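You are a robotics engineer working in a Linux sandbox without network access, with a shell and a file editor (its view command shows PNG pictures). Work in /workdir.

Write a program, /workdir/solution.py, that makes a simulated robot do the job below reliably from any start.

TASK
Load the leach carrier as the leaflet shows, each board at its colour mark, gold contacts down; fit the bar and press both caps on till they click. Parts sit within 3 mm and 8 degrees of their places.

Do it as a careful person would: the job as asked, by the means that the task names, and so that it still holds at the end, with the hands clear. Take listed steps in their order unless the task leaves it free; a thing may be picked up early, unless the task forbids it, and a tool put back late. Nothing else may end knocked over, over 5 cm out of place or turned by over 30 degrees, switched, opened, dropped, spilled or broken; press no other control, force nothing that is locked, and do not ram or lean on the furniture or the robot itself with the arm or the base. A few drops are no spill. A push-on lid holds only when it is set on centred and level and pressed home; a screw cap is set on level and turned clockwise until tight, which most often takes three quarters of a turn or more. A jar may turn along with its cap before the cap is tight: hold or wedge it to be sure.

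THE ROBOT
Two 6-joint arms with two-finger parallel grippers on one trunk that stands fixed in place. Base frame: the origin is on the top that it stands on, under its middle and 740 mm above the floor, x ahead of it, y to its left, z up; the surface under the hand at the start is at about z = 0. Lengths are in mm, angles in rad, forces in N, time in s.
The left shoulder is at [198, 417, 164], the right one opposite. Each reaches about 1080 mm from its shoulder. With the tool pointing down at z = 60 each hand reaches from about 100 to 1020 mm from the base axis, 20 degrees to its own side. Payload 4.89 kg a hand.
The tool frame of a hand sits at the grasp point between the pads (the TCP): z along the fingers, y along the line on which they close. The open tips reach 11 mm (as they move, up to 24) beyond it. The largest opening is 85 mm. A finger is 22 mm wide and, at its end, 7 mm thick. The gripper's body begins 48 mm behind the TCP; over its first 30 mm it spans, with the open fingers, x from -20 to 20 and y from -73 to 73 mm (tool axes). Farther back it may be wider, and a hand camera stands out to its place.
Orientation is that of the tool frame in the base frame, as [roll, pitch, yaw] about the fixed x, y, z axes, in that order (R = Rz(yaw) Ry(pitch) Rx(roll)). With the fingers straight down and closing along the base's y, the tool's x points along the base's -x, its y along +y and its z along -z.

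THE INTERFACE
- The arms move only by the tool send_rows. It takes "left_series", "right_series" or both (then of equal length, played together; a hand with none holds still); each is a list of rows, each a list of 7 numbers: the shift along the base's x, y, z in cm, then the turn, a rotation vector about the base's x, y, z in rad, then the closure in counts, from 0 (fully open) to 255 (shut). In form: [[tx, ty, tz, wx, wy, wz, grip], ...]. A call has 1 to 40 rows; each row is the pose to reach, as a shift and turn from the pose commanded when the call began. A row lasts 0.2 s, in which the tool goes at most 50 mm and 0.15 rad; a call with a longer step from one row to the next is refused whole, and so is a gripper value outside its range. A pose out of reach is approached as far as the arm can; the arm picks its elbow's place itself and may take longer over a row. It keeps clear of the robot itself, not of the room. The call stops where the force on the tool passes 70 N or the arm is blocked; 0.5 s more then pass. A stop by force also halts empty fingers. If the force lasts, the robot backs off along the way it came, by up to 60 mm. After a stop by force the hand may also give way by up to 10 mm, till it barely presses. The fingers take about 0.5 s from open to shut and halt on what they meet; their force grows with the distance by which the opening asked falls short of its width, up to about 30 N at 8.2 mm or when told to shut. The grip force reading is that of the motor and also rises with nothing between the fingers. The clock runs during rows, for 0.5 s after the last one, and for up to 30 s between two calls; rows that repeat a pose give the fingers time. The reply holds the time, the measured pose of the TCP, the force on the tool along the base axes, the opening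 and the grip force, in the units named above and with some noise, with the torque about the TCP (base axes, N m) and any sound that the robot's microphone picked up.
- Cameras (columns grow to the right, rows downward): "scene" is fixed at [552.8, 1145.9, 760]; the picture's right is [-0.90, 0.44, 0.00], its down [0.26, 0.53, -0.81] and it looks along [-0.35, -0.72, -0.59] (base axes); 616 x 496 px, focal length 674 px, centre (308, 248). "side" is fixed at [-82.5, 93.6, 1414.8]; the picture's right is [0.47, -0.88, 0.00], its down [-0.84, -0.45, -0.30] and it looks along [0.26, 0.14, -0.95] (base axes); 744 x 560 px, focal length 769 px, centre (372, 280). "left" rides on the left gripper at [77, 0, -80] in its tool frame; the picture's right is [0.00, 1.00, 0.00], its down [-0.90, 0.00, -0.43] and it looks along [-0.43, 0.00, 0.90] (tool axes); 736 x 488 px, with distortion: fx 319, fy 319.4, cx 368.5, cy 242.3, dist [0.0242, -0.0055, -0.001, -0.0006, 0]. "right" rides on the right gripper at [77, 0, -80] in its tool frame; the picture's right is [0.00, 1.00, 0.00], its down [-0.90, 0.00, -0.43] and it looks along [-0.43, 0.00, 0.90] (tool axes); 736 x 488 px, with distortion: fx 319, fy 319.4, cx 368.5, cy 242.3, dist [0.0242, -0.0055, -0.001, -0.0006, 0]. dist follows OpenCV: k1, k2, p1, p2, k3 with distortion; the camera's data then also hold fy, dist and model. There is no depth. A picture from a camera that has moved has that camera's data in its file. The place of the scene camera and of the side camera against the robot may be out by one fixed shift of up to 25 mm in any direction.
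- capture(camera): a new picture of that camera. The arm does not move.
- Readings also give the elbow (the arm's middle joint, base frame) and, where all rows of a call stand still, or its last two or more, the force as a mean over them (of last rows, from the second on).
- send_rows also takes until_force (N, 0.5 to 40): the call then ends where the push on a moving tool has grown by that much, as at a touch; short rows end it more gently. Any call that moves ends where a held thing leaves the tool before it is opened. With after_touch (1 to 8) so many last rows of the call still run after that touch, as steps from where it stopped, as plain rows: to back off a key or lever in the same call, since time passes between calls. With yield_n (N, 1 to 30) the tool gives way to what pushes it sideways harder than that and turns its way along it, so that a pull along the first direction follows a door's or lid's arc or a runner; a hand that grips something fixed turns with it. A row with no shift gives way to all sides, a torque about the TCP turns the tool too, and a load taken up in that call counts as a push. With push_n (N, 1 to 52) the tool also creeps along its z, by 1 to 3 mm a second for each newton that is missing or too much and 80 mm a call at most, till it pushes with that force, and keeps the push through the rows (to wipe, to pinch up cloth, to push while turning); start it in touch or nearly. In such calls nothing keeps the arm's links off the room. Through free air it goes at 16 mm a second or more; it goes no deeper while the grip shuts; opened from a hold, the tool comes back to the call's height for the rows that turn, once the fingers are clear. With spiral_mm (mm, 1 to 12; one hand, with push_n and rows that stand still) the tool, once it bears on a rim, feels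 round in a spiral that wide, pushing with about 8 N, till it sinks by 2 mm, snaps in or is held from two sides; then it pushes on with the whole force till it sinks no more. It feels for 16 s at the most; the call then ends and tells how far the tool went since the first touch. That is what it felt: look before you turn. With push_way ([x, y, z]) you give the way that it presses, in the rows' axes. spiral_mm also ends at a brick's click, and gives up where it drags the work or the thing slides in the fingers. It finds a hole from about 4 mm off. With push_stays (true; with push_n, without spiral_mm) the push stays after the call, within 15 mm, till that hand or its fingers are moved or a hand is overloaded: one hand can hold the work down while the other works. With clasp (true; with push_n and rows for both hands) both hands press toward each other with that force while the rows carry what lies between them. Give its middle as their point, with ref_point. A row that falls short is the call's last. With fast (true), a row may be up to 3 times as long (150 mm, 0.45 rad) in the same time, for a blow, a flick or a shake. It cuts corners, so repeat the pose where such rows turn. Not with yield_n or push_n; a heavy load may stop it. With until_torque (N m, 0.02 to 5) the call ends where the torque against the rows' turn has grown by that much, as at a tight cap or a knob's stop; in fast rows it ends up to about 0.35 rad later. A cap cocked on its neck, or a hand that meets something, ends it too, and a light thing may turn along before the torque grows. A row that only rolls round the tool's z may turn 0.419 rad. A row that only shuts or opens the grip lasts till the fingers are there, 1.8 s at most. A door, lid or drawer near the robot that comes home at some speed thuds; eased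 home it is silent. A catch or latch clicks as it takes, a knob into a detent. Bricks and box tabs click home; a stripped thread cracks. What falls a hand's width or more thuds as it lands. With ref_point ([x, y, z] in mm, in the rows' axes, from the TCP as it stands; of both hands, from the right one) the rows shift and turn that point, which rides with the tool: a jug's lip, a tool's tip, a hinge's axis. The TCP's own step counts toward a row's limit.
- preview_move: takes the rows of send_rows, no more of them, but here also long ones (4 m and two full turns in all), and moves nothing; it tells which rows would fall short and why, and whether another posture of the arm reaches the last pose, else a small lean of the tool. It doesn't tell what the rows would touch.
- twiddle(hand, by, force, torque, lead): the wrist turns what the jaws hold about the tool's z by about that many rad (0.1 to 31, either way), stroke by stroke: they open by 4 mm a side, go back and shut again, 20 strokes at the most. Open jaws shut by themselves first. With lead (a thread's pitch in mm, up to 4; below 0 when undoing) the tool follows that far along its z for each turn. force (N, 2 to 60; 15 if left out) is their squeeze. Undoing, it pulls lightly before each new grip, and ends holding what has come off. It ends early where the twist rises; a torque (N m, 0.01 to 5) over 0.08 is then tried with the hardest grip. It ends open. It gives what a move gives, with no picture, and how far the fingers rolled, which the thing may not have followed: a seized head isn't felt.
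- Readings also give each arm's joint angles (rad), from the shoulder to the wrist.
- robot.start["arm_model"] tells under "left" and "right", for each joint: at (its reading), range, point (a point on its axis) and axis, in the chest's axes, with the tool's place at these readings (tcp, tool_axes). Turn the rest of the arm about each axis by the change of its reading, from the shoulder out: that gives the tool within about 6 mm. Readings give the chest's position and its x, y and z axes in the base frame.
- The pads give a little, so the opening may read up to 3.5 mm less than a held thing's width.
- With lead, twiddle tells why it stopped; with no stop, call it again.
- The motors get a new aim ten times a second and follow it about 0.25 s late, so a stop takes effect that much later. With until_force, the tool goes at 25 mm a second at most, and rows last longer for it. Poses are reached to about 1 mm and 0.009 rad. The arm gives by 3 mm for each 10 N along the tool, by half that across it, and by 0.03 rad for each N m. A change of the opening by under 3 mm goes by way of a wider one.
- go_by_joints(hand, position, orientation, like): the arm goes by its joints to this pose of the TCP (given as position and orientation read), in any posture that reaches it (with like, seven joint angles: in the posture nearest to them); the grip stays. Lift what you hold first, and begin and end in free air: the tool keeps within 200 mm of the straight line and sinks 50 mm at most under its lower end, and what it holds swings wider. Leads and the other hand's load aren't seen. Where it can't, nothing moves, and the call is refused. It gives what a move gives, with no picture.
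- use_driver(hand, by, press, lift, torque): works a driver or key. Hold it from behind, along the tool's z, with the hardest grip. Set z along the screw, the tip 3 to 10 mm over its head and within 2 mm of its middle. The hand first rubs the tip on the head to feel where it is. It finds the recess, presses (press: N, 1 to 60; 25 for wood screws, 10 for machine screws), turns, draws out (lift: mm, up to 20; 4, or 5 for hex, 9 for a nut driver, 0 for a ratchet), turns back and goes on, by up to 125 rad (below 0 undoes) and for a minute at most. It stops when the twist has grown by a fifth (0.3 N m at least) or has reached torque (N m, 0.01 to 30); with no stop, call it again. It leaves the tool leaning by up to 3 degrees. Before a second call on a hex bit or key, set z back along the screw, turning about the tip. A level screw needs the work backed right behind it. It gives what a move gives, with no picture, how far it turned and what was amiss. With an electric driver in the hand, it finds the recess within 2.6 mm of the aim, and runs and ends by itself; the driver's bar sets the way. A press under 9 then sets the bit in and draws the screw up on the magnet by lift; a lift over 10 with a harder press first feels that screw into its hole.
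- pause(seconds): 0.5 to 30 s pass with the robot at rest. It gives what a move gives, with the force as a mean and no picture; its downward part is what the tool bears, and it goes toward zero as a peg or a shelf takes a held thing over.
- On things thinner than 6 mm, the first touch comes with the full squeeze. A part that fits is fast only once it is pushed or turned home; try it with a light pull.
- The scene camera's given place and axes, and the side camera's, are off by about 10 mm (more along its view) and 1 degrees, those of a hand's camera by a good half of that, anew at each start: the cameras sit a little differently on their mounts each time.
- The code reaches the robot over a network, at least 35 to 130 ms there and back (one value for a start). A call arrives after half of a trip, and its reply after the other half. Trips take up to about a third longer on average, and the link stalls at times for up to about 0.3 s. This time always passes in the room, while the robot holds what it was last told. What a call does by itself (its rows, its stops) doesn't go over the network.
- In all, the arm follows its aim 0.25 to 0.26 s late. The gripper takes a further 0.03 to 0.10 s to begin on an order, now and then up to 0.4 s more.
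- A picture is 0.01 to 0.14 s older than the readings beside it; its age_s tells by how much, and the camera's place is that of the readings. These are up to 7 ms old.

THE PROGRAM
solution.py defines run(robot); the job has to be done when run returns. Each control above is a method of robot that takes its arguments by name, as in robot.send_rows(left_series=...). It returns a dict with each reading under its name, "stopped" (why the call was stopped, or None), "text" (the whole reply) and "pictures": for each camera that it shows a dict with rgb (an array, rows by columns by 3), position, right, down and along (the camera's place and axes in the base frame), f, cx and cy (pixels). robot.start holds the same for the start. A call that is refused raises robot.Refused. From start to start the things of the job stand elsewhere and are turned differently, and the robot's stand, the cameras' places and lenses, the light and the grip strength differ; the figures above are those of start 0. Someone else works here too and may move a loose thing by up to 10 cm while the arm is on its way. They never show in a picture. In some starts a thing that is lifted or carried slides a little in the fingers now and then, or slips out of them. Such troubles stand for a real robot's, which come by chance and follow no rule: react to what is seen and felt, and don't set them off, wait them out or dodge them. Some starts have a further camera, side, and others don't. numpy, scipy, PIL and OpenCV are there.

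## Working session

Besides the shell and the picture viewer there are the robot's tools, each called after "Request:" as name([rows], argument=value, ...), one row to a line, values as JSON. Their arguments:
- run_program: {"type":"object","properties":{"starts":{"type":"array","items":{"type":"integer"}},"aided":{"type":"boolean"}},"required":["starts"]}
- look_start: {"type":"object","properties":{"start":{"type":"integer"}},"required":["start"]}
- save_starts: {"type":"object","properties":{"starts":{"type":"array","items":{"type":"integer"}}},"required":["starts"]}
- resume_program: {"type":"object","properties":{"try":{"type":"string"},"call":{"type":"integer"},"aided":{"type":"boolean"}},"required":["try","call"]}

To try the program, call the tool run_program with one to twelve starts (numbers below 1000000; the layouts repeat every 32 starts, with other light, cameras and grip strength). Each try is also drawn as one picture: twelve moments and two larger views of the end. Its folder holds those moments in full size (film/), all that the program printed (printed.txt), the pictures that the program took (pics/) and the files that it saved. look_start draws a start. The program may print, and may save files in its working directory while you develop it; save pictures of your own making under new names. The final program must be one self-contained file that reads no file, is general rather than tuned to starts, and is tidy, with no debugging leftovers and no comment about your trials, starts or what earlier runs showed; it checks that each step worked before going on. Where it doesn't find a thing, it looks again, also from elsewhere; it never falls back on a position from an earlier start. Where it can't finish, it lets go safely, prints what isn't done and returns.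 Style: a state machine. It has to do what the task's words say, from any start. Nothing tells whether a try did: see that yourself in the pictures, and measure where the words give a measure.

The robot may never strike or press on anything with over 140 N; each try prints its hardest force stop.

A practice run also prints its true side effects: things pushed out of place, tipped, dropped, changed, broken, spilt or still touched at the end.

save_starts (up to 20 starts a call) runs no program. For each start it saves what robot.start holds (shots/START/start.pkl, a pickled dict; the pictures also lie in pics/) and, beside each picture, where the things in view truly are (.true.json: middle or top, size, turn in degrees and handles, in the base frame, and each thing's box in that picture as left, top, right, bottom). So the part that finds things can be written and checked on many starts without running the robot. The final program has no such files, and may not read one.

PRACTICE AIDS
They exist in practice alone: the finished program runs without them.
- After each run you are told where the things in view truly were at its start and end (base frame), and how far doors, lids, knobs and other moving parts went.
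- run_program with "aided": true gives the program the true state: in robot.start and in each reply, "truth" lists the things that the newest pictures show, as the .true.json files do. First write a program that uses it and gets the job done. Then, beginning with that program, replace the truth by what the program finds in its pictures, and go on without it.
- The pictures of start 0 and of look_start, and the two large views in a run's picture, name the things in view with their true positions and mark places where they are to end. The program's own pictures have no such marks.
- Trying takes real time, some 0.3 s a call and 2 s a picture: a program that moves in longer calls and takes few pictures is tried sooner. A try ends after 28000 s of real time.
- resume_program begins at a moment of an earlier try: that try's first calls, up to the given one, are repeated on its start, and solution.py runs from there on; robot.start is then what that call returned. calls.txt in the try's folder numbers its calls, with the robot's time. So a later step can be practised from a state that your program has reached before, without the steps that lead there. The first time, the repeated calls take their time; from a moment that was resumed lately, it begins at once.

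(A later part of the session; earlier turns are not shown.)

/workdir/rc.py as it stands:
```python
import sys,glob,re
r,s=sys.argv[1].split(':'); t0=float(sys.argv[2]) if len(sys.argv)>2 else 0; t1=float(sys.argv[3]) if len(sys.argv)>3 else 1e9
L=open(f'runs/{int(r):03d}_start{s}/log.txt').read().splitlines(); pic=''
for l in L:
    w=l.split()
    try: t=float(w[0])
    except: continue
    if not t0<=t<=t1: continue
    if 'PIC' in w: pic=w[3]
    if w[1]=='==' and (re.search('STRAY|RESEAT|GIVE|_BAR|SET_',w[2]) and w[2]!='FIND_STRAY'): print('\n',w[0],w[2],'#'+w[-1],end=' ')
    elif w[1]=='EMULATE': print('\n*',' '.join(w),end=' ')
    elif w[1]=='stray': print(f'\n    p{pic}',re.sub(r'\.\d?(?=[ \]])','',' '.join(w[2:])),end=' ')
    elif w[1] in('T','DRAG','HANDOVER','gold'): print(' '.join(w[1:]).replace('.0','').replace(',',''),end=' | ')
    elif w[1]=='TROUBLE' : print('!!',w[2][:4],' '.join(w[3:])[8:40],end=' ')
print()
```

```bash
cd /workdir; sed -n 520,908p src/p6_job.py
```

```text
        hand.travel(raised(tool, HOVER))
        hand.feel_down(tool[2, 3] - 5.0, 2.0)
        hand.set_gap(24.0)
        stray.frame, stray.attempts = hand.tool @ self.held, 0
        hand.rise()
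        return State.FIND_STRAY

    def right_stray(self):
        """Borrows the board on which the stray leans, pushes the stray upright with it and puts it back."""
        stray, prop = self.stray, prop_of(self.stray, self.trays)
        along, across, _ = apply(inverse(prop.frame), stray.centre)
        along = np.clip(along, 12 - prop.length / 2, prop.length / 2 - 12)
        tools = [prop.frame @ pose(along + offset, yaw=yaw) @ tool_pose(0.0, 0.0, tip_reach(0.0) - PROP_DEPTH)
                 for offset in (0.0, 30.0, -30.0) for yaw in (0.0, np.pi) if abs(along + offset) < prop.length / 2 - 11]
        tool = self.easiest([tool for tool in tools if not prop.tray.is_carrier or clears_posts(tool, prop.tray)],
                            cost=lambda tool: distance(tool[:3, 3], stray.centre) / 10)
        hand, grasp = self.hand, inverse(prop.frame) @ tool
        hand.travel(raised(tool, HOVER), LOOKING_GAP)
        board = standing_board(hand.look(), prop)
        self.take(prop.frame if board is None else board, grasp, 14.0, FACE_PINCH)
        self.stray = self.vacate(prop)
        gripped = hand.tool
        clear = raised(gripped, TRAY_TOP + 2.0 - SLOT_FLOOR)
        hand.move(clear)
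        hand.feel(np.sign(across) * (prop.tray.pitch - 2.0) * prop.frame[:3, 1] + (0, 0, 14.0), 3.0)
        hand.move(raised(clear, 14.0))
        hand.settle(clear, apply(self.held, (0, 0, -BOARD_HEIGHT)), (0.4, 0.9, 0.9))
        hand.feel_down(gripped[2, 3] + 1.0, 2.0)
        hand.set_gap(RELEASE_GAP)
        height = hand.touch(gripped, BOARD_TOP)
        if height is not None and abs(height) < (0.9 if prop.tray.is_carrier else 4.0):
            self.fill(prop, self.stray)
        hand.rise()
        return State.CHOOSE_BOARD

    def clear_share(self, points):
        """The share of these points that lies on a tray, on the stray board or on the bare bench."""
        own = np.abs(apply(inverse(self.stray.frame), points)[:, 0]) < self.stray.length / 2 + 5
        own &= np.linalg.norm(np.cross(points - self.stray.centre, self.stray.frame[:3, 0]), axis=1) < 22
        bare = self.ground.pick(self.ground.bareness(), points) > 0
        return np.mean(own | bare | (ground_level(points, self.trays) > 0))

    def drag_stray(self):
        """Draws a fallen board to where it lies flat and free, with the fingertips pressed on it."""
        stray, obstacles = self.stray, self.obstacles
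        lying, shifts = lying_frame(stray, obstacles), slides(stray, obstacles, self.clear_share)
        if lying is not None and len(self.dragged) % 4 < 3:
            shifts = drags(lying, stray.length, obstacles, self.edge_grasps, self.clear_share) + shifts
        # A tray may slide along with the board, so only a change of place on the nearest tray counts.
        nearest = min(self.trays, key=lambda tray: distance(tray.centre, stray.centre))
        place = apply(inverse(nearest.frame), stray.centre)
        shift = shifts[sum(distance(place, other) < 6.0 for other in self.dragged) % len(shifts)]
        self.dragged.append(place)
        stray.attempts = 0
        tool, hand = self.approach_stray(pressing_tools(stray, shift, obstacles), 0.0), self.hand
        trace_log("DRAG", np.round(shift))  #DBG
        if not hand.feel_down(tool[2, 3] - 12.0, 3.0, 3.0):
            raise Trouble("the fingertips missed a fallen board")
        hand.wipe(DRAG_SLIP * shift, 4.0)
        stray.frame = shifted(stray.frame, shift)
        hand.rise()
        return State.FIND_STRAY

    def lift_stray(self):
        """Takes a board that lies flat by its long edges."""
        stray = self.stray
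        lying = lying_frame(stray, self.trays)
        tool, hand = self.approach_stray(self.edge_grasps(lying), EDGE_GAP), self.hand
        if not hand.feel_down(tool[2, 3] + 10.0, 3.0, 4.0):
            hand.settle(raised(tool, 8.0), FINGERTIPS, (1.5, 1.0, 2.0))
            hand.feel_down(tool[2, 3] - 3.0, 2.0, 1.0)
        if hand.tool[2, 3] > tool[2, 3] + 1.5:
            raise Trouble("the fingers met something beside a fallen board")
        hand.grasp(BOARD_HEIGHT - 1.4, BOARD_HEIGHT + 2.0, BOARD_HEIGHT - 2.7)
        face = inverse(hand.tool) @ raised(lying, 1.0)
        face[1, 3] = 0.0
        self.held = face @ inverse(BOARD_FACE)
        hand.rise()
        return State.INSPECT_STRAY

    def inspect_stray(self):
        """Sees how a board lies between the fingers, and which of its edges has the contacts."""
        hand, stray, attempt = self.use(self.holder), self.stray, self.visits[State.INSPECT_STRAY]
        view = hand.look()
        face = outline_board(view, view.tool @ self.held @ BOARD_FACE, stray.length)
        evidence = 1.0 if stray.colour == "yellow" else contacts_evidence(view, face, stray.length)
        if abs(evidence) < 0.18:
            hand.travel(tool_pose(*OPEN_GROUND[hand.name], 160.0, 0.3 * (attempt % 5 - 2), 0.25 * (attempt % 3)))
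            return State.INSPECT_STRAY
        self.held = inverse(view.tool) @ face @ pose(roll=np.pi * (evidence < 0)) @ inverse(BOARD_FACE)
        stray.toppled = False
        return State.PASS_STRAY

    def hand_over(self, options, thickness, top=0.0):
        """Passes the held part to the other hand in the easiest way. Each option gives a cost for the
        taking hand, the part's frame and a grasp; the index of the one that was used is given back."""
        giver, grip, retreat = self.use(self.holder), inverse(self.held), pose(z=-HOVER)
        taker, above = self.partner, pose(z=HOVER)
        costs = [cost + giver.effort(frame @ grip) + giver.effort(frame @ grip @ retreat) for cost, frame, _ in options]
        for index in np.argsort(costs)[:12]:
            _, frame, grasp = options[index]
            if giver.try_travel(frame @ grip) and taker.can_pass([frame @ above @ grasp, frame @ grasp], unwind=True):
                break
        else:
            raise Trouble("the hands cannot meet")
        trace_log("HANDOVER", giver.name, np.round(frame[:3, 3]), np.round(grasp[:3, 3]), round(costs[index], 1))  #DBG
        frame, self.hand = giver.tool @ self.held, taker
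        taker.travel(frame @ above @ grasp, LOOKING_GAP)
        taker.look()  #DBG
        try:
            self.take(frame, grasp, thickness[1] + 18.0, thickness, top)
        except Trouble:
            taker.move(frame @ above @ grasp)
            raise
        taker.picked_at = tool_pose(*giver.picked_at[:3, 3], heading(giver.picked_at))
        giver.set_gap(giver.gap + 15.0)
        giver.move(giver.tool @ retreat, slack=2 * HOVER)
        return index

    def pass_stray(self):
        """Passes a board that is held by its edges to the other hand, which takes it by its faces."""
        giver, colour = self.use(self.holder), self.stray.colour
        side = apply(inverse(self.held), FINGERTIPS)[0]
        grasps = [(cost, grasp) for cost, grasp in board_grasps(self.stray.length)
                  if cost < 1 and (side - grasp[0, 3]) * np.sign(side) > HANDS_APART]
        ranked = [entry for frame in handover_frames(giver, self.held)
                  for entry in rank_transfers(self.partner, Stray(colour, frame), self.gaps(colour), grasps)[:2]]
        index = self.hand_over([(cost, transfer.source.frame, transfer.grasp) for cost, transfer in ranked], FACE_PINCH)
        self.transfer = ranked[index][1]
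        return State.INSERT_BOARD

    # States: the bar

    def bar_seats(self, grasp):
        return [self.carrier.frame @ pose(z=POST_SHOULDER, yaw=yaw) @ grasp for yaw in (0.0, np.pi)]

    def seek_bar(self):
        if self.sight_bar():
            return State.PICK_BAR
        self.relocate(self.carrier)
        return State.FIND_BAR

    def find_bar(self):
        """Looks from nearby for a bar that has fallen or been moved."""
        last = self.carrier.frame if self.bar is None else self.bar
        frame = self.search(last, [last[:3, 3], self.carrier.centre], partial(locate_bar, self.trays))
        if frame is None:
            return State.SEEK_BAR
        self.bar = frame
        from_seat = inverse(raised(self.carrier.frame, POST_SHOULDER)) @ frame
        if np.all(np.abs(from_seat[:3, 3]) < (8.0, 6.0, 4.0)) and abs(from_seat[0, 0]) > 0.999:
            return State.CHECK_BAR
        return State.PICK_BAR if frame[2, 2] > 0.7 else State.LIFT_BAR

    def draw_bar_back(self):
        """Lifts the bar to where it can turn without sweeping the leaflet."""
        hand = self.hand
        hand.rise(SAFE_HEIGHT + 20)
        if hand.tool[0, 3] > TURNING_X:
            hand.try_travel(shifted(hand.tool, (TURNING_X - hand.tool[0, 3], 0.0, 0.0)))

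    def pick_bar(self):
        hands = [hand for hand in self.hands if min(map(hand.strain, self.bar_seats(BAR_GRASP))) < STRAINED]
        bar = self.easiest([self.bar @ BAR_GRASP, self.bar @ HALF_TURN @ BAR_GRASP], hands) @ inverse(BAR_GRASP)
        self.hand.travel(raised(bar @ pose(-40.0) @ BAR_GRASP, 70.0), FULL_GAP)
        on_bench = bar[2, 3] < 4.0
        exact = measure_bar(self.hand.look(), pose(*bar[:2, 3], 0.0, heading(bar))) if on_bench else None
        if exact is None and on_bench and self.visits[State.FIND_BAR] < 2:
            raise Trouble("the bar is not where it was")
        self.bar = bar if exact is None else exact
        self.take(self.bar, BAR_GRASP, BAR_GAP, HANDLE_PINCH, HANDLE_TOP)
        self.draw_bar_back()
        return State.FIT_BAR

    def lift_bar(self):
        """Takes a bar that lies on its side by its plate."""
        edge = plate_edge(self.bar)
        options = [(self.bar @ edge @ pose(roll=roll), grasp) for roll in (0.0, 0.2, -0.2) for grasp in PLATE_GRASPS]
        tools = [frame @ grasp for frame, grasp in options]
        tool = self.easiest(tools, cost=lambda tool: 3 * np.hypot(*tool[:2, 2]) + 6 * self.repeats(tool)
                            + 20 * (not fingers_fit(tool, BAR_GAP, self.trays)))
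        frame, grasp = next(option for option, other in zip(options, tools) if other is tool)
        self.tried.append(tool)
        self.hand.travel(raised(tool, HOVER), BAR_GAP)
        self.hand.look()  #DBG
        self.take(frame, grasp, BAR_GAP, PLATE_PINCH)
        self.held = self.held @ inverse(edge)
        self.draw_bar_back()
        return State.PASS_BAR

    def pass_bar(self):
        """Passes a bar that is held by its plate to the other hand, which takes it by its handle."""
        giver, taker = self.use(self.holder), self.partner
        along = -8.0 * np.sign(inverse(self.held)[0, 3])
        grasps = [pose(along, yaw=yaw) @ BAR_GRASP for yaw in (0.0, np.pi)]
        self.hand_over([(taker.effort(frame @ grasp), frame, grasp) for frame in handover_frames(giver, self.held)
                        for grasp in grasps], HANDLE_PINCH, HANDLE_TOP)
        return State.FIT_BAR

    def lower_over_pins(self, seat, slack):
        """Lowers the held part to within slack of its seat, feeling round in ever wider ovals while it
        stays on top of a pin, and in a narrow one if it catches further down."""
        hand, entry = self.hand, PIN_TOP + 10.0 - (seat @ self.held)[2, 3]
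        hand.move(raised(seat, entry + 12.0))
        hand.settle(raised(seat, entry), self.held[:3, 3], (0.4, 0.4, 1.5))
        hand.feel_down(seat[2, 3] - 2.0, 5.0, 1.5)
        for length, width in PIN_OVALS:
            trace_log("LOWERED", length, np.round(hand.tool[:3, 3] - seat[:3, 3], 2), hand.heard_snap)  #DBG
            if hand.tool[2, 3] < seat[2, 3] + (slack if length < 2 else ON_PIN):
                return
            hand.circle_round(seat[:3, 3], length, width, 4.0)
            hand.feel_down(seat[2, 3] - 2.0, 3.0, 1.5)
        if hand.tool[2, 3] > seat[2, 3] + ON_PIN:
            raise Trouble("a part does not go over its pin")

    def fit_bar(self):
        hand = self.use(self.holder)
        tool = self.easiest(self.bar_seats(inverse(self.held)), [hand])
        hand.travel(raised(tool @ pose(45.0), 55.0))
        if not self.sight_carrier(hand.look()):
            return State.FIT_BAR
        seat = turned_like(self.carrier.frame @ pose(z=POST_SHOULDER), tool @ self.held) @ inverse(self.held)
        hand.move(raised(seat, 55.0))
        self.lower_over_pins(seat, 2.5)
        if not carrier_in_place(hand.look(), self.carrier, 7.0) and self.visits[State.FIT_BAR] < 4:
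            raise Trouble("the carrier has moved")
        hand.set_gap(BAR_GAP)
        self.bar = hand.tool @ self.held
        return State.CHECK_BAR

    def check_bar(self):
        tool = self.easiest(self.bar_seats(BAR_GRASP),
                            cost=lambda tool: np.linalg.norm(turn_between(self.hand.tool, tool)))
        if distance(self.hand.tool[:3, 3], tool[:3, 3]) > 12:
            self.hand.travel(raised(tool, HOVER))
        height = self.hand.touch(tool, POST_SHOULDER + HANDLE_TOP)
        self.hand.rise(SAFE_HEIGHT + 20)
        if height is None or abs(height) > 2.0:
            raise Trouble("the bar is not on its posts")
        self.carrier.bar_fitted = True
        self.note_progress()
        return State.SEEK_CAP

    # States: the caps

    def cap_seat(self, post):
        return apply(self.carrier.frame, (post, 0.0, POST_SHOULDER + BAR_THICKNESS))

    def cap_seats(self, post):
        return cap_grasps(self.cap_seat(post), self.lean, heading(self.carrier.frame))

    def seek_cap(self):
        if not self.bare_posts:
            return State.WITHDRAW
        for view in self.overviews():
            places = spot_caps(view, self.trays)[:len(self.bare_posts)]
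            if places:
                self.cap = max(places, key=lambda place: distance(place, ARM_BASE["right"]))
                self.ground = TopView(next(self.views_over(self.cap, 330), view), 0.0, around(self.cap, 240), 3.0)
                return State.PICK_CAP
        raise Trouble("no cap is to be seen")

    def choose_cap_grasp(self):
        """The tool pose at the cap that is clearest of other things; chooses the hand, its lean and the post too."""
        ground = self.ground
        crowded = ground.valid & ~ground.bareness() & ~ground.near(self.cap, 20)
        crowded &= ground_level(ground.points, self.trays) == 0

        def cost(tool):
            crowding = crowded[ground.cells(apply(tool, GRIPPER_HULL))].mean()
            return 60 * crowding + 20 * (not fingers_fit(tool, CAP_GAP, self.trays)) + 8 * self.repeats(tool)

        for lean in CAP_LEANS:
            self.lean = lean
            strains = {(hand, post): min(map(hand.strain, self.cap_seats(post))) for hand in self.hands
                       for post in self.bare_posts}
            hands = [hand for hand in self.hands if any(strains[hand, post] < STRAINED for post in self.bare_posts)]
            with suppress(Trouble):
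                tool = self.easiest(cap_grasps(self.cap, self.lean), hands, cost)
                self.post = min(self.bare_posts, key=lambda post: strains[self.hand, post])
                trace_log("CAP GRASP", self.hand.name, self.lean, round(np.degrees(heading(tool))), round(cost(tool), 1), round(self.hand.effort(tool), 1))  #DBG
                return tool
        raise Trouble("no hand can bring a cap to a post")

    def pick_cap(self):
        tool, hand = self.choose_cap_grasp(), self.hand
        self.tried.append(tool)
        hand.travel(raised(tool, 70.0), 60.0)
        exact = measure_cap(hand.look(), self.cap)
        if exact is None:
            raise Trouble("a cap is not where it was")
        hand.pinch(shifted(tool, exact - self.cap), CAP_GAP, (0.0, 0.0, -18.0), CAP_PINCH, (0.6, 1.0, 2.0))
        self.held = pose(*apply(inverse(hand.tool), exact) * (1, 0, 1))
        hand.rise(SAFE_HEIGHT + 20)
        return State.FIT_CAP

    def fit_cap(self):
        hand = self.use(self.holder)
        tool = self.easiest(self.cap_seats(self.post), [hand])
        hand.travel(raised(tool, 50.0))
        if not self.sight_carrier(hand.look()):
            return State.FIT_CAP
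        seat = shifted(tool, self.cap_seat(self.post) - apply(tool, self.held[:3, 3]))
        hand.heard_snap = False
        self.lower_over_pins(seat, ON_PIN)
        if not hand.heard_snap:
            hand.feel_down(seat[2, 3] - 10.0, 20.0, 1.0)
        trace_log("CAP", np.round(hand.tool[:3, 3] - seat[:3, 3], 2), hand.heard_snap)  #DBG
        hand.set_gap(CAP_GAP)
        return State.PRESS_CAP

    def press_cap(self):
        """Feels for the cap's top, and presses on it unless the cap has clicked already."""
        hand, seat = self.hand, self.cap_seat(self.post)
        height = hand.touch(shifted(hand.tool, (seat - hand.tool[:3, 3]) * (1, 1, 0)), seat[2] + CAP_HEIGHT)
        if height is not None and height > -2.5 and not hand.heard_snap:
            hand.feel_down(hand.tool[2, 3] - 16.0, 35.0, 1.0)
        hand.rise(SAFE_HEIGHT + 20)
        if height is None or not hand.heard_snap:
            raise Trouble("a cap has not clicked")
        self.bare_posts.remove(self.post)
        self.note_progress()
        return State.SEEK_CAP

    # States: ending, and what follows trouble

    def withdraw(self):
        for hand in self.hands:
            hand.park()
        return State.END

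    def put_back(self):
        """Sets the held part down where it was picked up, or else straight below the hand."""
        hand = self.use(self.holder)
        with suppress(Trouble):
            hand.travel(raised(hand.picked_at, HOVER))
        hand.feel_down(0.0, 3.0, 3.0)
        hand.set_gap(hand.gap + 6.0)
        hand.rise(SAFE_HEIGHT + 20)

    def set_down(self):
        """Starts afresh with a part that cannot be passed on or fitted the way it is held."""
        self.put_back()
        return self.search_state()

    def give_up(self):
        if self.holder:
            self.put_back()
        return State.WITHDRAW

    def search_state(self):
        """The state that goes for the next part when the hands are empty."""
        if self.loading:
            return State.CHOOSE_BOARD
        return State.SEEK_CAP if self.carrier.bar_fitted else State.FIND_BAR

    def recover(self, state, trouble):
        """The state to go on with after trouble in this one."""
        if state in (State.GIVE_UP, State.WITHDRAW):
            return State.END
        if isinstance(trouble, Dropped) and self.loading:
            self.stray.frame, self.stray.attempts = trouble.tool @ self.held, 0
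        elif isinstance(trouble, Dropped) and not self.carrier.bar_fitted:
            self.bar = trouble.tool @ self.held
        if self.holder:
            stuck = state in REGRIP and self.visits[state] % 3 == 0
            return RETRY[state] if state in RETRY and not stuck else State.SET_DOWN
        if state in (State.SURVEY, State.CALIBRATE, State.READ_MARKS):
            return State.SURVEY
        if state is State.READ_RACKS:
            return State.READ_RACKS
        return self.search_state()


def run(robot):
    job, state = Job(robot), State.SURVEY
    job, state = resume(robot, job, state)  #DBG
    while state is not State.END:
        checkpoint(job, state)  #DBG
        job.visits[state] += 1
        if job.visits[state] > MOST_VISITS:
            state = State.GIVE_UP
        try:
            state = getattr(job, state.name.lower())()
        except (Trouble, robot.Refused) as trouble:
            print(f"{state.name}: {trouble}")
            trace_log("TROUBLE", state.name, repr(trouble))  #DBG
            state = job.recover(state, trouble)
    print("Not done: " + ", ".join(job.undone()) if job.undone() else "The carrier is loaded and closed.")
```

```bash
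cd /workdir; cat src/p4_hand.py; grep -n "def fingers_fit" -A22 src/p3_parts.py; grep -n "def obstructed" -A12 src/p3_parts.py; grep -n "^class Tray" -A70 src/p3_parts.py
```

```text
# ---------------------------------------------------------------------------------------------
# The hands

SAFE_HEIGHT = 115.0
PARK = {"left": tool_pose(150, 180, 640, -0.8), "right": tool_pose(350, -470, 380, 0.0)}
OPEN_GROUND = {"left": (410.0, 340.0), "right": (370.0, -60.0)}
EASY = 3.0
STRAINED = 6.0
TOO_STRAINED = 12.0
ROWS_PER_CALL = 22
GRIPPER_BODY = lattice([-20, 20], [-75, -55, 55, 75], [-48])
GRIPPER_CAMERA = lattice([70, 100], [-25, 25], [-65])


class Dropped(Trouble):
    """A held thing left the fingers, the tool being at this pose."""

    def __init__(self, tool):
        super().__init__("a part slipped out of the fingers")
        self.tool = tool


def viewpoint(target, yaw, height, lean):
    """The tool pose whose camera, facing along yaw, looks at the target from this height."""
    tool = tool_pose(0, 0, 0, yaw, CAMERA_LEAN - lean)
    back = height * np.tan(lean)
    eye = np.asarray(target, float) + (-back * np.cos(yaw), -back * np.sin(yaw), height)
    return shifted(tool, eye - (tool @ CAMERA_ON_TOOL)[:3, 3])


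def leaflet_overlap(tool):
    """How far the gripper or its camera reaches into the room where the leaflet leans."""
    x, y, z = apply(tool, np.r_[GRIPPER_BODY, GRIPPER_CAMERA]).T
    return np.max(np.minimum(x - 0.5 * z - 480.0, 340.0 - np.abs(y - 230.0)), initial=0.0)


class Hand:
    """One arm. Every move is reckoned from the measured pose, so that servo errors don't add up."""

    def __init__(self, robot, name):
        self.robot, self.name = robot, name
        self.handedness = 1 if name == "left" else -1
        self.mount, self.gains = None, 1.0
        self.grip = 0
        self.holding = self.heard_snap = False
        self.picked_at = self.least_gap = None
        self._note(robot.start)

    def _note(self, reply):
        roll, pitch, yaw = reply[self.name + "_orientation"]
        self.tool = pose(*reply[self.name + "_position"], yaw, pitch, roll)
        self.gap = reply[self.name + "_finger_gap"]
        self.push = reply[self.name + "_force"][2]
        self.joints = reply[self.name + "_joint angles"]

    @property
    def parked(self):
        return np.linalg.norm(self.tool[:3, 3] - PARK[self.name][:3, 3]) < 15

    def eye_at(self, tool):
        return (tool @ CAMERA_ON_TOOL @ twist(self.mount))[:3, 3]

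    def look(self):
        picture = self.robot.capture(camera=self.name)["pictures"][self.name]
        return View(picture, self.tool, self.gap, self.mount, self.gains)

    # Judging poses

    def _wrist(self, tool):
        """The wrist's distance from the arm's axis, its height, and the yaw that leaves it unwound."""
        wrist = apply(tool, (0, 0, -WRIST_LENGTH))
        dx, dy = wrist[:2] - ARM_BASE[self.name]
        radius = max(np.hypot(dx, dy), WRIST_OFFSET + 1)
        return radius, wrist[2], np.arctan2(dy, dx) + self.handedness * np.arcsin(WRIST_OFFSET / radius)

    def strain(self, tool):
        """Zero for an easy pose, more as it nears the limits of the arm or the robot's own body."""
        radius, height, neutral = self._wrist(tool)
        stretch = np.hypot(np.sqrt(radius ** 2 - WRIST_OFFSET ** 2) - 100, height - SHOULDER_HEIGHT)
        winding = abs(wrap(heading(tool) - neutral))
        strain = max(0, 250 - radius) / 6 + max(0, stretch - 780) / 5 + max(0, winding - 2.7) * 40 + 0.1 * winding
        points = apply(tool, [(0, 0, 0), (0, 0, -WRIST_LENGTH), (90, 0, -80)])
        for spot, room in ((ARM_BASE["left"], 170), (ARM_BASE["right"], 170), (MAST, 130)):
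            fingers, wrist, camera = (max(0, room - distance(point, spot)) for point in points)
            strain += (max(fingers, wrist) + camera) / 15
        return strain

    def effort(self, tool):
        return self.strain(tool) + leaflet_overlap(tool) / 3

    def _rows(self, poses):
        rows, last = [], np.zeros(3)
        for target in poses:
            turn = turn_between(self.tool, target)
            other_way = turn - 2 * np.pi * unit(turn)
            last = other_way if np.linalg.norm(other_way - last) < np.linalg.norm(turn - last) else turn
            rows.append([*map(float, (target[:3, 3] - self.tool[:3, 3]) / 10), *map(float, last), self.grip])
        return {self.name + "_series": rows}

    def _path(self, stops, step, turn_step, unwind):
        """Poses along straight lines through the stops. With unwind, turns respect the wrist's range."""
        path, start = [], self.tool
        by_joints = self.handedness * (self.joints[6] - self.joints[0])
        start_yaw = by_joints + wrap(heading(start) - by_joints)
        for end in stops:
            anchor = self._wrist(end)[2] if unwind else start_yaw
            end_yaw = anchor + wrap(heading(end) - anchor)
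            upright = pose(yaw=-start_yaw) @ start
            lean = turn_between(upright, pose(yaw=-end_yaw) @ end)
            shift = end[:3, 3] - start[:3, 3]
            count = int(max(np.linalg.norm(shift) / step,
                            (abs(end_yaw - start_yaw) + np.linalg.norm(lean)) / turn_step)) + 1
            for share in np.arange(1, count + 1) / count:
                yaw = start_yaw + share * (end_yaw - start_yaw)
                between = pose(yaw=yaw) @ twist([*share * lean, 0, 0, 0]) @ upright
                between[:3, 3] = start[:3, 3] + share * shift
                path.append(between)
            start, start_yaw = end, end_yaw
        return path

    def _line(self, shift, step):
        """Poses along a shift of the tool, with longer steps than these if one call needs that."""
        return self._path([shifted(self.tool, shift)], max(step, np.linalg.norm(shift) / 35), 1.0, False)

    def can_pass(self, stops, unwind=False):
        try:
            reply = self.robot.preview_move(**self._rows(self._path(stops, 150.0, 0.7, unwind)))
        except self.robot.Refused:
            return False
        return "fall short" not in reply["text"]

    def route(self, target):
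        """Stops that lead to the target above everything on the bench, or None."""
        rise, fall = ([raised(end, SAFE_HEIGHT - end[2, 3])] if end[2, 3] < SAFE_HEIGHT - 25 else []
                      for end in (self.tool, target))
        height = max(self.tool[2, 3], target[2, 3], 200.0)
        for detour in ([], [tool_pose(*OPEN_GROUND[self.name], height, -0.4 * self.handedness)]):
            if self.can_pass([*rise, *detour, *fall, target], unwind=True):
                return [*rise, *detour, *fall, target]
        return None

    # Moving

    def _send(self, poses, **options):
        reply = self.robot.send_rows(**self._rows(poses), **options)
        self._note(reply)
        self.heard_snap |= any(line.startswith("heard") and ("snap" in line or "click" in line)
                               for line in reply["text"].splitlines())
        lost = "left the" in (reply["stopped"] or "")
        if self.holding and (lost or self.gap < self.least_gap):
            self.holding = False
            raise Dropped(self.tool)
        if lost:
            return self._send(poses, **options)
        if reply["stopped"] and not options:
            raise Trouble(f"the {self.name} arm was stopped: {reply['stopped']}")
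        return reply

    def move(self, *stops, unwind=False, slack=10.0):
        path = self._path(stops, 42.0, 0.13, unwind) + 3 * [stops[-1]]
        while path:
            count = len(path) if len(path) <= ROWS_PER_CALL + 3 else ROWS_PER_CALL
            self._send(path[:count])
            path = path[count:]
        if np.linalg.norm(self.tool[:3, 3] - stops[-1][:3, 3]) > slack:
            raise Trouble(f"the {self.name} arm fell short")

    def rise(self, height=SAFE_HEIGHT):
        """Lifts the tool, slanting toward open ground if the arm cannot go straight up."""
        if self.tool[2, 3] < height - 12:
            self.move(raised(self.tool, height - self.tool[2, 3]), slack=np.inf)
        if self.tool[2, 3] < height - 25:
            away = np.array([*OPEN_GROUND[self.name] - self.tool[:2, 3], 0.0])
            self.feel(40.0 * unit(away) + (0, 0, height - self.tool[2, 3]), 3.0, 4.0)
        if self.tool[2, 3] < height - 25:
            raise Trouble(f"the {self.name} arm cannot rise")

    def try_travel(self, target, gap=None):
        """Goes to the target if there is a way, an empty hand taking this opening as it goes."""
        self.rise()
        stops = self.route(target)
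        if stops:
            if gap is not None and not self.holding:
                self.aim_gap(gap)
            self.move(*stops, unwind=True)
        return bool(stops)

    def park(self):
        """Goes out of the other arm's way, by its joints if no straight way is left."""
        park = PARK[self.name]
        if not self.parked and not self.try_travel(park):
            self.rise(SAFE_HEIGHT + 80)
            self._note(self.robot.go_by_joints(hand=self.name, position=park[:3, 3].tolist(),
                                               orientation=Rotation.from_matrix(park[:3, :3]).as_euler("xyz").tolist()))

    def travel(self, target, gap=None):
        if not self.try_travel(target, gap):
            raise Trouble(f"the {self.name} arm finds no way")

    def settle(self, target, point, room):
        """Brings a point that rides with the tool to where the target pose has it, to within room
        along the fingers' width, across them and in height; or until the tool rests on something."""
        level = pose(yaw=heading(target))[:3, :3]
        for attempt in range(10):
            miss = apply(target, point) - apply(self.tool, point)
            turn = np.linalg.norm(turn_between(self.tool, target))
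            if np.all(np.abs(miss @ level) < np.multiply(room, 1 + 0.1 * attempt)) and turn < 0.009 or self.push > 6.0:
                break
            self.move(target if turn > 0.006 else shifted(self.tool, miss))
        trace_log("settled", attempt, np.round((apply(self.tool, point) - apply(target, point)) @ level, 2), np.round(turn_between(self.tool, target) @ level * 1000, 1))  #DBG

    def feel(self, shift, force, step=2.0):
        """Shifts the tool until the force has grown by that much, and tells whether it has."""
        return bool(self._send(self._line(shift, step), until_force=force)["stopped"])

    def feel_down(self, z, force, step=2.0):
        """Lowers the TCP to this level or to a touch, and tells whether it touched."""
        return self.feel((0.0, 0.0, z - self.tool[2, 3]), force, step)

    def advance(self, shift, step):
        """Shifts the tool through what should be free air."""
        if self.feel(shift, 6.0, step):
            raise Trouble("the fingers met something on their way to a part")

    def wipe(self, shift, force):
        """Shifts the tool while it keeps pressing on what it touches."""
        self._send([self.tool] * 3 + self._line(shift, 3.0), push_n=force)

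    def circle_round(self, middle, length, width, force):
        """Presses lightly while the tool goes once round a level oval, longer along the fingers' width."""
        level = pose(*middle[:2], self.tool[2, 3], heading(self.tool))
        spots = apply(level, circle(8 + 2 * round(length)) * (length, width, 0.0))
        path = [shifted(self.tool, spot - self.tool[:3, 3]) for spot in (*spots, spots[0])]
        self._send(path, push_n=force, push_way=[0, 0, -1])

    def aim_gap(self, gap):
        """Sets the opening that the fingers take during the next move."""
        self.grip = int(round(255 * (1 - gap / FULL_GAP)))
        self.holding = False

    def set_gap(self, gap):
        self.aim_gap(gap)
        self._send([self.tool] * 3)

    def grasp(self, least, most, aim=0.0):
        """Shuts the fingers, and opens them again unless what they hold is of the expected thickness."""
        gap = self.gap
        self.set_gap(aim)
        if not least < self.gap < most:
            self.set_gap(gap)
            raise Trouble("the fingers missed a part")
        self.holding, self.picked_at, self.least_gap = True, self.tool, least - 0.1

    def pinch(self, target, gap, approach, thickness, room=(1.0, 0.7, 2.0)):
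        """Feels its way to the target, the last stretch being given by approach, and grasps there."""
        start, way = shifted(target, -np.asarray(approach)), unit(np.asarray(approach))
        self.aim_gap(gap)
        self.advance(start[:3, 3] - self.tool[:3, 3], 5.0)
        self.settle(start, FINGERTIPS, room)
        for _ in range(3):
            left = way @ (target[:3, 3] - self.tool[:3, 3])
            if left > 1.2:
                self.advance(left * way, 2.0)
        self.grasp(*thickness)

    def touch(self, tool, level):
        """Shuts the fingers above this pose and lowers them onto what should lie at this level.
        Gives how much higher it was met, or None if nothing was."""
        touching = raised(tool, level - lowest_tip(tool))
        above = raised(touching, 13.0)
        for _ in range(3):
            self.move(raised(self.tool, max(0.0, level + 13.0 - lowest_tip(self.tool))), above)
            if self.grip < 255:
                self.set_gap(0.0)
            self.settle(above, FINGERTIPS, (3.0, 1.5, 3.0))
            met = self.feel_down(touching[2, 3] - 4.0, 3.0, 1.5)
            aside = apply(inverse(touching) @ self.tool, FINGERTIPS)[1]
            trace_log("HEIGHT", met, round(lowest_tip(self.tool) - level, 2), round(aside, 1))  #DBG
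            if abs(aside) < 2.8:
                break
            above = above @ pose(y=-aside / 2)
        return lowest_tip(self.tool) - level if met else None
```

```bash
cd /workdir; python3 rc.py 47:165 | cut -c1-200 | head -130; cat show.py
```

```text
* 107.3 EMULATE None yellow 
* 146.4 EMULATE None yellow 
* 180.3 EMULATE way green !! PICK 'a part slipped out of the finge 
    p25 [266 161 33] [ -0 0 -78] 1.12 1.22 T green [265 161 32] -79 0 [17 47] | 
 207.8 PINCH_STRAY #132 
* 250.8 EMULATE drop green !! PICK 'a part slipped out of the finge 
    p35 [360 299 18] [-85 0 -26] 1.98 2.98 T green [358 297 18] -27 90 [17 19] | 
 281.7 DRAG_STRAY #187 DRAG [ -9. -18. 0.] | 
    p40 [353 283 18] [-85 0 -25] 1.79 2.96 T green [351 282 18] -26 90 [17 19] | 
 319.8 LIFT_STRAY #209 T green [351 282 18] -26 90 [17 19] | 
 337.2 INSPECT_STRAY #217 gold [-0.17 0.45] | T green [351 282 88] -24 90 [87 89] | 
 337.2 PASS_STRAY #218 HANDOVER left [370. -60. 135.] [33. -0. 8.] 7.7 | 
* 410.3 EMULATE carrier green !! PICK 'a part slipped out of the finge 
    p50 [288 143 29] [-19 0 -81 ] 0.28 1.07 T green [286 140 32] -81 15 [17 47] | 
 453.1 DRAG_STRAY #291 DRAG [-6. 86. -0.] | 
    p54 [284 140 24] [-51 -0 -86] 1.11 1.75 
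    p57 [285 141 24] [-52 -0 -85] 1.01 1.64 T green [283 139 25] -86 45 [14 36] | 
 506.0 RIGHT_STRAY #319 
    p62 [273 139 26] [ 2 -0 -85] 0.71 1.08 
 563.0 PINCH_STRAY #353 
 582.1 LAY_STRAY #364 
    p67 [393 132 2] [84 -0 90 ] 1 2.55 T green [395 131 1] -90 90 [0 2] | 
 618.9 LIFT_STRAY #384 T green [395 131 1] -90 90 [0 2] | 
 637.0 INSPECT_STRAY #392 gold [ 0.6 -0.15] | T green [396 133 88] -90 90 [87 90] | 
 637.0 PASS_STRAY #393 HANDOVER left [290. 120. 135.] [33. -0. 8.] 1 | 
* 702.5 EMULATE way blue !! PICK 'a part slipped out of the finge 
    p78 [267 275 17] [ 0 0 -52] 0.83 0.95 T blue l [266 273 15] -52 0 [0 30] | 
 736.5 PINCH_STRAY #458 !! INSE 'a part slipped out of the finge 
    p83 [192 169 19] [ 93 0 -69] 2.91 3.01 
    p86 [192 170 19] [ 91 -0 -69] 2.49 2.98 T blue l [194 169 18] -70 90 [17 19] | 
 784.8 DRAG_STRAY #492 DRAG [-4. 53. -0.] | 
    p90 [190 226 14 ] [ 86 -12 -74] 2.47 2.72 T blue l [191 227 12] -75 87 [0 24] | 
 820.8 DRAG_STRAY #511 DRAG [-0. 30. 0.] | 
    p94 [191 227 14] [ 88 -11 -76] 2.67 2.9 T blue l [191 227 12] -76 87 [0 24] | 
 872.2 DRAG_STRAY #534 DRAG [-9. 38. -0.] | 
    p98 [191 228 14] [ 88 -10 -76] 2.69 2.91 T blue l [192 228 12] -76 87 [0 24] | 
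 916.4 DRAG_STRAY #555 DRAG [ 9. -38. 0.] | 
    p102 [201 188 19] [-87 0 -76] 2.59 2.98 T blue l [202 188 18] -78 90 [17 19] | 
 950.0 DRAG_STRAY #574 DRAG [-3. 12. 0.] | 
    p106 [199 201 20] [-85 0 -76] 2 3.01 T blue l [200 201 18] -77 90 [17 19] | 
 992.8 LIFT_STRAY #595 T blue l [200 201 18] -77 90 [17 19] | 
 1010.1 INSPECT_STRAY #603 gold [ 0.13 -0.69] | T blue l [199 200 96] -75 90 [94 98] | 
 1010.1 PASS_STRAY #604 HANDOVER right [370. -60. 135.] [-20. -0. 8.] 0.7 | 
* 1072.2 EMULATE lean blue !! PICK 'a part slipped out of the finge 
    p117 [414 328 24] [ 1 -0 -25] 0.79 0.87 
* 1151.8 EMULATE carrier blue !! PICK 'a part slipped out of the finge 
    p126 [201 100 34] [-0 -0 90 ] 1 1.23 T blue l [200 98 32] -91 0 [17 47] | 
 1193.2 PINCH_STRAY #726 
* 1235.9 EMULATE drop blue !! PICK 'a part slipped out of the finge 
    p136 [321 -5 26] [ 0 0 -4] 0.85 1.0 
* 1316.1 EMULATE way blue !! PICK 'a part slipped out of the finge 
    p146 [198 122 30] [ 47 -0 -85] 0.81 2.08 T blue l [199 120 28] -86 41 [16 40] | 
 1344.2 RIGHT_STRAY #838 !! RIGH 'the fingers missed a part') 
    p151 [198 121 30] [-47 0 92] 0 2.07 T blue l [199 120 28] -86 41 [16 40] | 
 1377.0 DRAG_STRAY #862 DRAG [ 6. -78. 0.] | 
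    p155 [202 115 30 ] [ 43 0 -85] 0.84 1.95 
    p158 [202 114 30] [ 46 0 -84] 0.75 1.99 T blue l [194 88 36] -83 25 [8 63] | T blue l [203 113 28] -85 41 [16 40] | 
 1429.8 DRAG_STRAY #890 DRAG [ -8. 106. -0.] | 
    p162 [202 116 30] [ 44 0 -84] 0.78 2.11 
    p165 [202 116 30] [ 44 -0 -85] 0.72 1.94 T blue l [203 115 28] -85 41 [16 40] | 
 1491.2 DRAG_STRAY #920 DRAG [30. 3. 0.] | 
    p169 [223 117 30 ] [ 43 -0 -85] 0.75 2.01 T blue l [224 117 28] -84 41 [16 40] | 
 1533.8 DRAG_STRAY #941 DRAG [ 8. -75. 0.] | 
    p174 [224 113 27] [ 59 0 -87] 0.74 1.8 
    p177 [226 110 30] [ 46 -0 -83] 0.71 1.95 T blue l [218 88 35] -81 25 [8 63] | T blue l [227 110 28] -84 41 [16 40] | 
 1592.8 DRAG_STRAY #973 DRAG [30. 4. 0.] | 
    p181 [225 111 29] [ 44 -0 -85 ] 0.74 1.97 T blue l [227 110 28] -84 41 [16 40] | 
 1638.2 RIGHT_STRAY #995 !! RIGH 'the fingers missed a part') 
    p186 [225 111 30 ] [-47 0 95] 0.64 2.05 T blue l [226 110 28] -84 41 [16 40] | 
 1683.7 RIGHT_STRAY #1020 !! RIGH 'the fingers missed a part') 
    p191 [225 110 29] [ 47 -0 -85 ] 0.67 1.89 T blue l [226 110 28] -84 41 [16 40] | 
 1727.2 RIGHT_STRAY #1045 !! RIGH 'the fingers missed a part') 
    p196 [224 110 29] [ 46 0 -84] 0.63 1.86 T blue l [225 109 28] -84 41 [16 40] | 
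 1768.3 DRAG_STRAY #1069 DRAG [ 7. -69. 0.] | 
    p201 [226 105 30] [ 47 0 -85] 0.63 2.03 
    p204 [226 105 30] [ 47 -0 -83] 0.59 2.05 T blue l [218 88 34] -82 21 [8 59] | T blue l [227 104 28] -84 41 [16 40] | 
 1825.0 DRAG_STRAY #1101 DRAG [30. 4. 0.] | 
    p208 [225 105 30] [ 41 -0 -85] 0.64 2.11 T blue l [227 104 28] -84 41 [16 40] | 
 1871.5 DRAG_STRAY #1123 DRAG [ 7. -65. 0.] | 
    p213 [229 96 27] [ 51 -0 -83] 0.45 1.55 
    p216 [228 95 24] [ 52 -0 -83] 0.42 1.32 T blue l [230 95 28] -84 41 [16 40] | 
 1928.7 RIGHT_STRAY #1155 !! RIGH 'the fingers missed a part') 
    p221 [234 96 26] [-43 -0 -83] 0 1.22 T blue l [230 95 28] -84 41 [16 40] | 
 1960.5 RIGHT_STRAY #1179 
    p226 [241 96 23] [100 1 -84] 2.67 3.01 T blue l [252 95 28] -84 41 [15 40] | T blue l [231 95 26] -84 45 [14 38] | 
 2007.3 RIGHT_STRAY #1212 !! RIGH 'the fingers missed a part') 
    p231 [235 96 24 ] [ 54 0 -83] 1.49 2.54 T blue l [235 92 27] -84 134 [15 38] | T blue l [233 94 26] -83 46 [14 38] | 
 2036.6 DRAG_STRAY #1234 DRAG [ 6. -56. 0.] | 
    p236 [236 95 25] [ 43 -0 -83] 1.59 2.22 
    p239 [233 96 22] [ 62 0 -83] 1 2.41 T blue l [232 95 26] -84 131 [15 37] | T blue l [219 90 25] -84 10 [10 40] | T blue l [231 92 24] -84 49 [14 35] | 
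 2093.2 RIGHT_STRAY #1266 !! RIGH 'the fingers met something on th 
    p244 [235 95 25] [ 42 0 -83] 1.48 2.15 T blue l [233 95 26] -84 135 [15 38] | T blue l [232 92 25] -84 45 [14 36] | 
 2122.2 RIGHT_STRAY #1288 !! RIGH 'the fingers missed a part') 
    p249 [234 96 23] [ 55 -0 -83] 1.47 2.5 T blue l [233 95 26] -84 134 [15 38] | T blue l [232 91 25] -84 46 [14 36] | 
 2158.7 RIGHT_STRAY #1311 !! RIGH 'the fingers missed a part') 
    p254 [235 95 26 ] [ 42 -0 -83] 1.48 2.14 T blue l [233 94 26] -84 135 [15 38] | T blue l [232 91 25] -84 45 [14 36] | 
 2194.2 DRAG_STRAY #1333 DRAG [-13. 122. -0.] | 
    p258 [207 202 25] [-49 0 90 ] 1.66 2.52 T blue l [205 202 26] -92 133 [15 37] | T blue l [192 199 24] -92 8 [9 39] | T blue l [203 198 25] -92 47 [14 36] | 
 2230.5 RIGHT_STRAY #1352 !! RIGH 'the fingers missed a part') 
    p263 [206 202 24] [-54 0 87] 1 2.47 T blue l [205 202 26] -92 135 [15 38] | T blue l [203 198 25] -92 45 [14 36] | 
 2265.6 RIGHT_STRAY #1374 
    p268 [193 200 37] [-63 0 85] 1.08 3.28 T blue l [199 199 32] -92 180 [17 47] | T blue l [194 199 32] -92 10 [17 47] | 
 2309.7 DRAG_STRAY #1405 DRAG [ -2. -56. 0.] | 
    p272 [194 200 31] [-6 -0 88] 1 1.3 
    p275 [194 198 31] [-5 0 90 ] 1.16 1.27 T blue l [199 139 26] -93 160 [0 52] | T blue l [194 199 32] -92 10 [17 47] | 
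 2359.7 PINCH_STRAY #1434 T blue l [199 139 26] -93 160 [0 52] | T blue l [194 199 32] -92 10 [17 47] | 
 2375.3 LAY_STRAY #1444 
exec(open('off.py').read())
M=load(sys.argv[1]); ks=[int(a) for a in sys.argv[2].split(',')]; sc=float(sys.argv[3]) if len(sys.argv)>3 else .55
ims=[cv2.putText(cv2.resize(cv2.imread(M[k]['file']),None,fx=sc,fy=sc,interpolation=cv2.INTER_AREA),str(k),(5,20),0,.7,(0,255,0),2) for k in ks]
cv2.imwrite('v/a.png',grid(ims,min(len(ks),int(1300/736/sc) or 1)))
```

```bash
cd /workdir; python3 rc.py 47:139 | cut -c1-200 | tail -70; grep -n "HEIGHT\|PLAN" runs/047_start139/log.txt | cut -c1-150 | tail -70; ls runs/047_start139 | head
```

```text
* 109.8 EMULATE None yellow 
* 139.7 EMULATE None yellow 
* 170.9 EMULATE way green !! PICK 'a part slipped out of the finge 
    p26 [324 373 26] [-2 0 2] 0 0.8 !! PICK 'a part slipped out of the finge 
    p39 [241 -99 30] [ -0 0 -24] 0.61 1.0 
 345.7 RESEAT_BOARD #240 
 523.1 RESEAT_BOARD #372 
 676.7 SEEK_BAR #487 
 680.5 PICK_BAR #490 !! PICK 'a part slipped out of the finge 
 695.7 FIND_BAR #499 
 707.5 PICK_BAR #508 
 745.2 FIT_BAR #519 
 760.1 CHECK_BAR #529 
75:   98.1 PLAN left yellow [329. 308.] -> 40.0 0.0 cost 0.1 grasp [0. 0. 8.] -0.0
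115:  127.5 HEIGHT True -0.24 0.1
118:  129.0 PLAN left yellow [ 229. -119.] -> -40.0 0.0 cost 0.1 grasp [0. 0. 8.] -0.0
160:  158.0 HEIGHT True -0.32 0.3
163:  159.6 PLAN left green [326. 374.] -> -60.0 0.0 cost 0.1 grasp [0. 0. 8.] -0.0
200:  198.3 PLAN left green [326. 375.] -> -60.0 0.0 cost 0.1 grasp [0. 0. 8.] -0.0
248:  235.3 HEIGHT True -0.21 -0.2
251:  236.9 PLAN left green [329. 287.] -> -80.0 0.0 cost 0.1 grasp [0. 0. 8.] -0.0
294:  268.6 HEIGHT True -0.2 0.1
297:  270.2 PLAN left green [237. -98.] -> -100.0 0.0 cost 0.8 grasp [33. -0.  8.] -0.0
333:  307.4 PLAN left green [240. -99.] -> -100.0 0.0 cost 0.8 grasp [33. -0.  8.] -0.0
388:  345.7 HEIGHT True 5.38 0.5
393:  349.5 HEIGHT True 3.87 -0.5
407:  365.0 HEIGHT True -0.23 0.3
410:  366.5 PLAN left blue [363. 354.] -> 20.0 35.9 cost 0.1 grasp [0. 0. 8.] -0.0
449:  395.2 HEIGHT True -0.12 0.4
452:  396.8 PLAN left blue [291. 352.] -> 0.0 35.9 cost 1.3 grasp [-5.  0.  8.] 0.2
496:  430.4 HEIGHT True -0.57 -0.1
499:  431.9 PLAN left blue [281. -93.] -> -20.0 35.9 cost 0.1 grasp [0. 0. 8.] -0.0
539:  460.3 HEIGHT True -0.32 0.2
542:  461.8 PLAN left blue [216. -63.] -> 20.0 -35.9 cost 0.1 grasp [0. 0. 8.] -0.0
588:  493.9 HEIGHT True -0.23 0.3
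591:  495.4 PLAN left blue [ 246. -173.] -> 0.0 -35.9 cost 0.1 grasp [0. 0. 8.] -0.0
629:  523.1 HEIGHT True 4.35 0.0
634:  526.6 HEIGHT True 6.15 0.4
649:  543.0 HEIGHT True -0.04 0.3
652:  544.5 PLAN left blue [ 181. -144.] -> -20.0 -35.9 cost 0.2 grasp [0. 0. 8.] -0.0
697:  573.9 HEIGHT True -0.15 -0.7
700:  575.4 PLAN left red [326. 397.] -> 80.0 0.0 cost 0.1 grasp [0. 0. 8.] -0.0
745:  608.5 HEIGHT True -0.2 0.7
748:  610.1 PLAN left red [328. 332.] -> 60.0 0.0 cost 0.1 grasp [0. 0. 8.] -0.0
792:  641.9 HEIGHT True -0.12 -0.2
795:  643.5 PLAN left red [ 223. -138.] -> 100.0 0.0 cost 0.8 grasp [33. -0.  8.] -0.0
842:  675.1 HEIGHT True -0.22 0.3
909:  765.9 HEIGHT True 0.2 -0.6
954:  808.9 HEIGHT True 3.5 -0.0
1000:  853.2 HEIGHT True 3.28 0.8
calls.txt
ck.pkl
film
film.png
log.txt
meta.pkl
pics
printed.txt
solution.py
```

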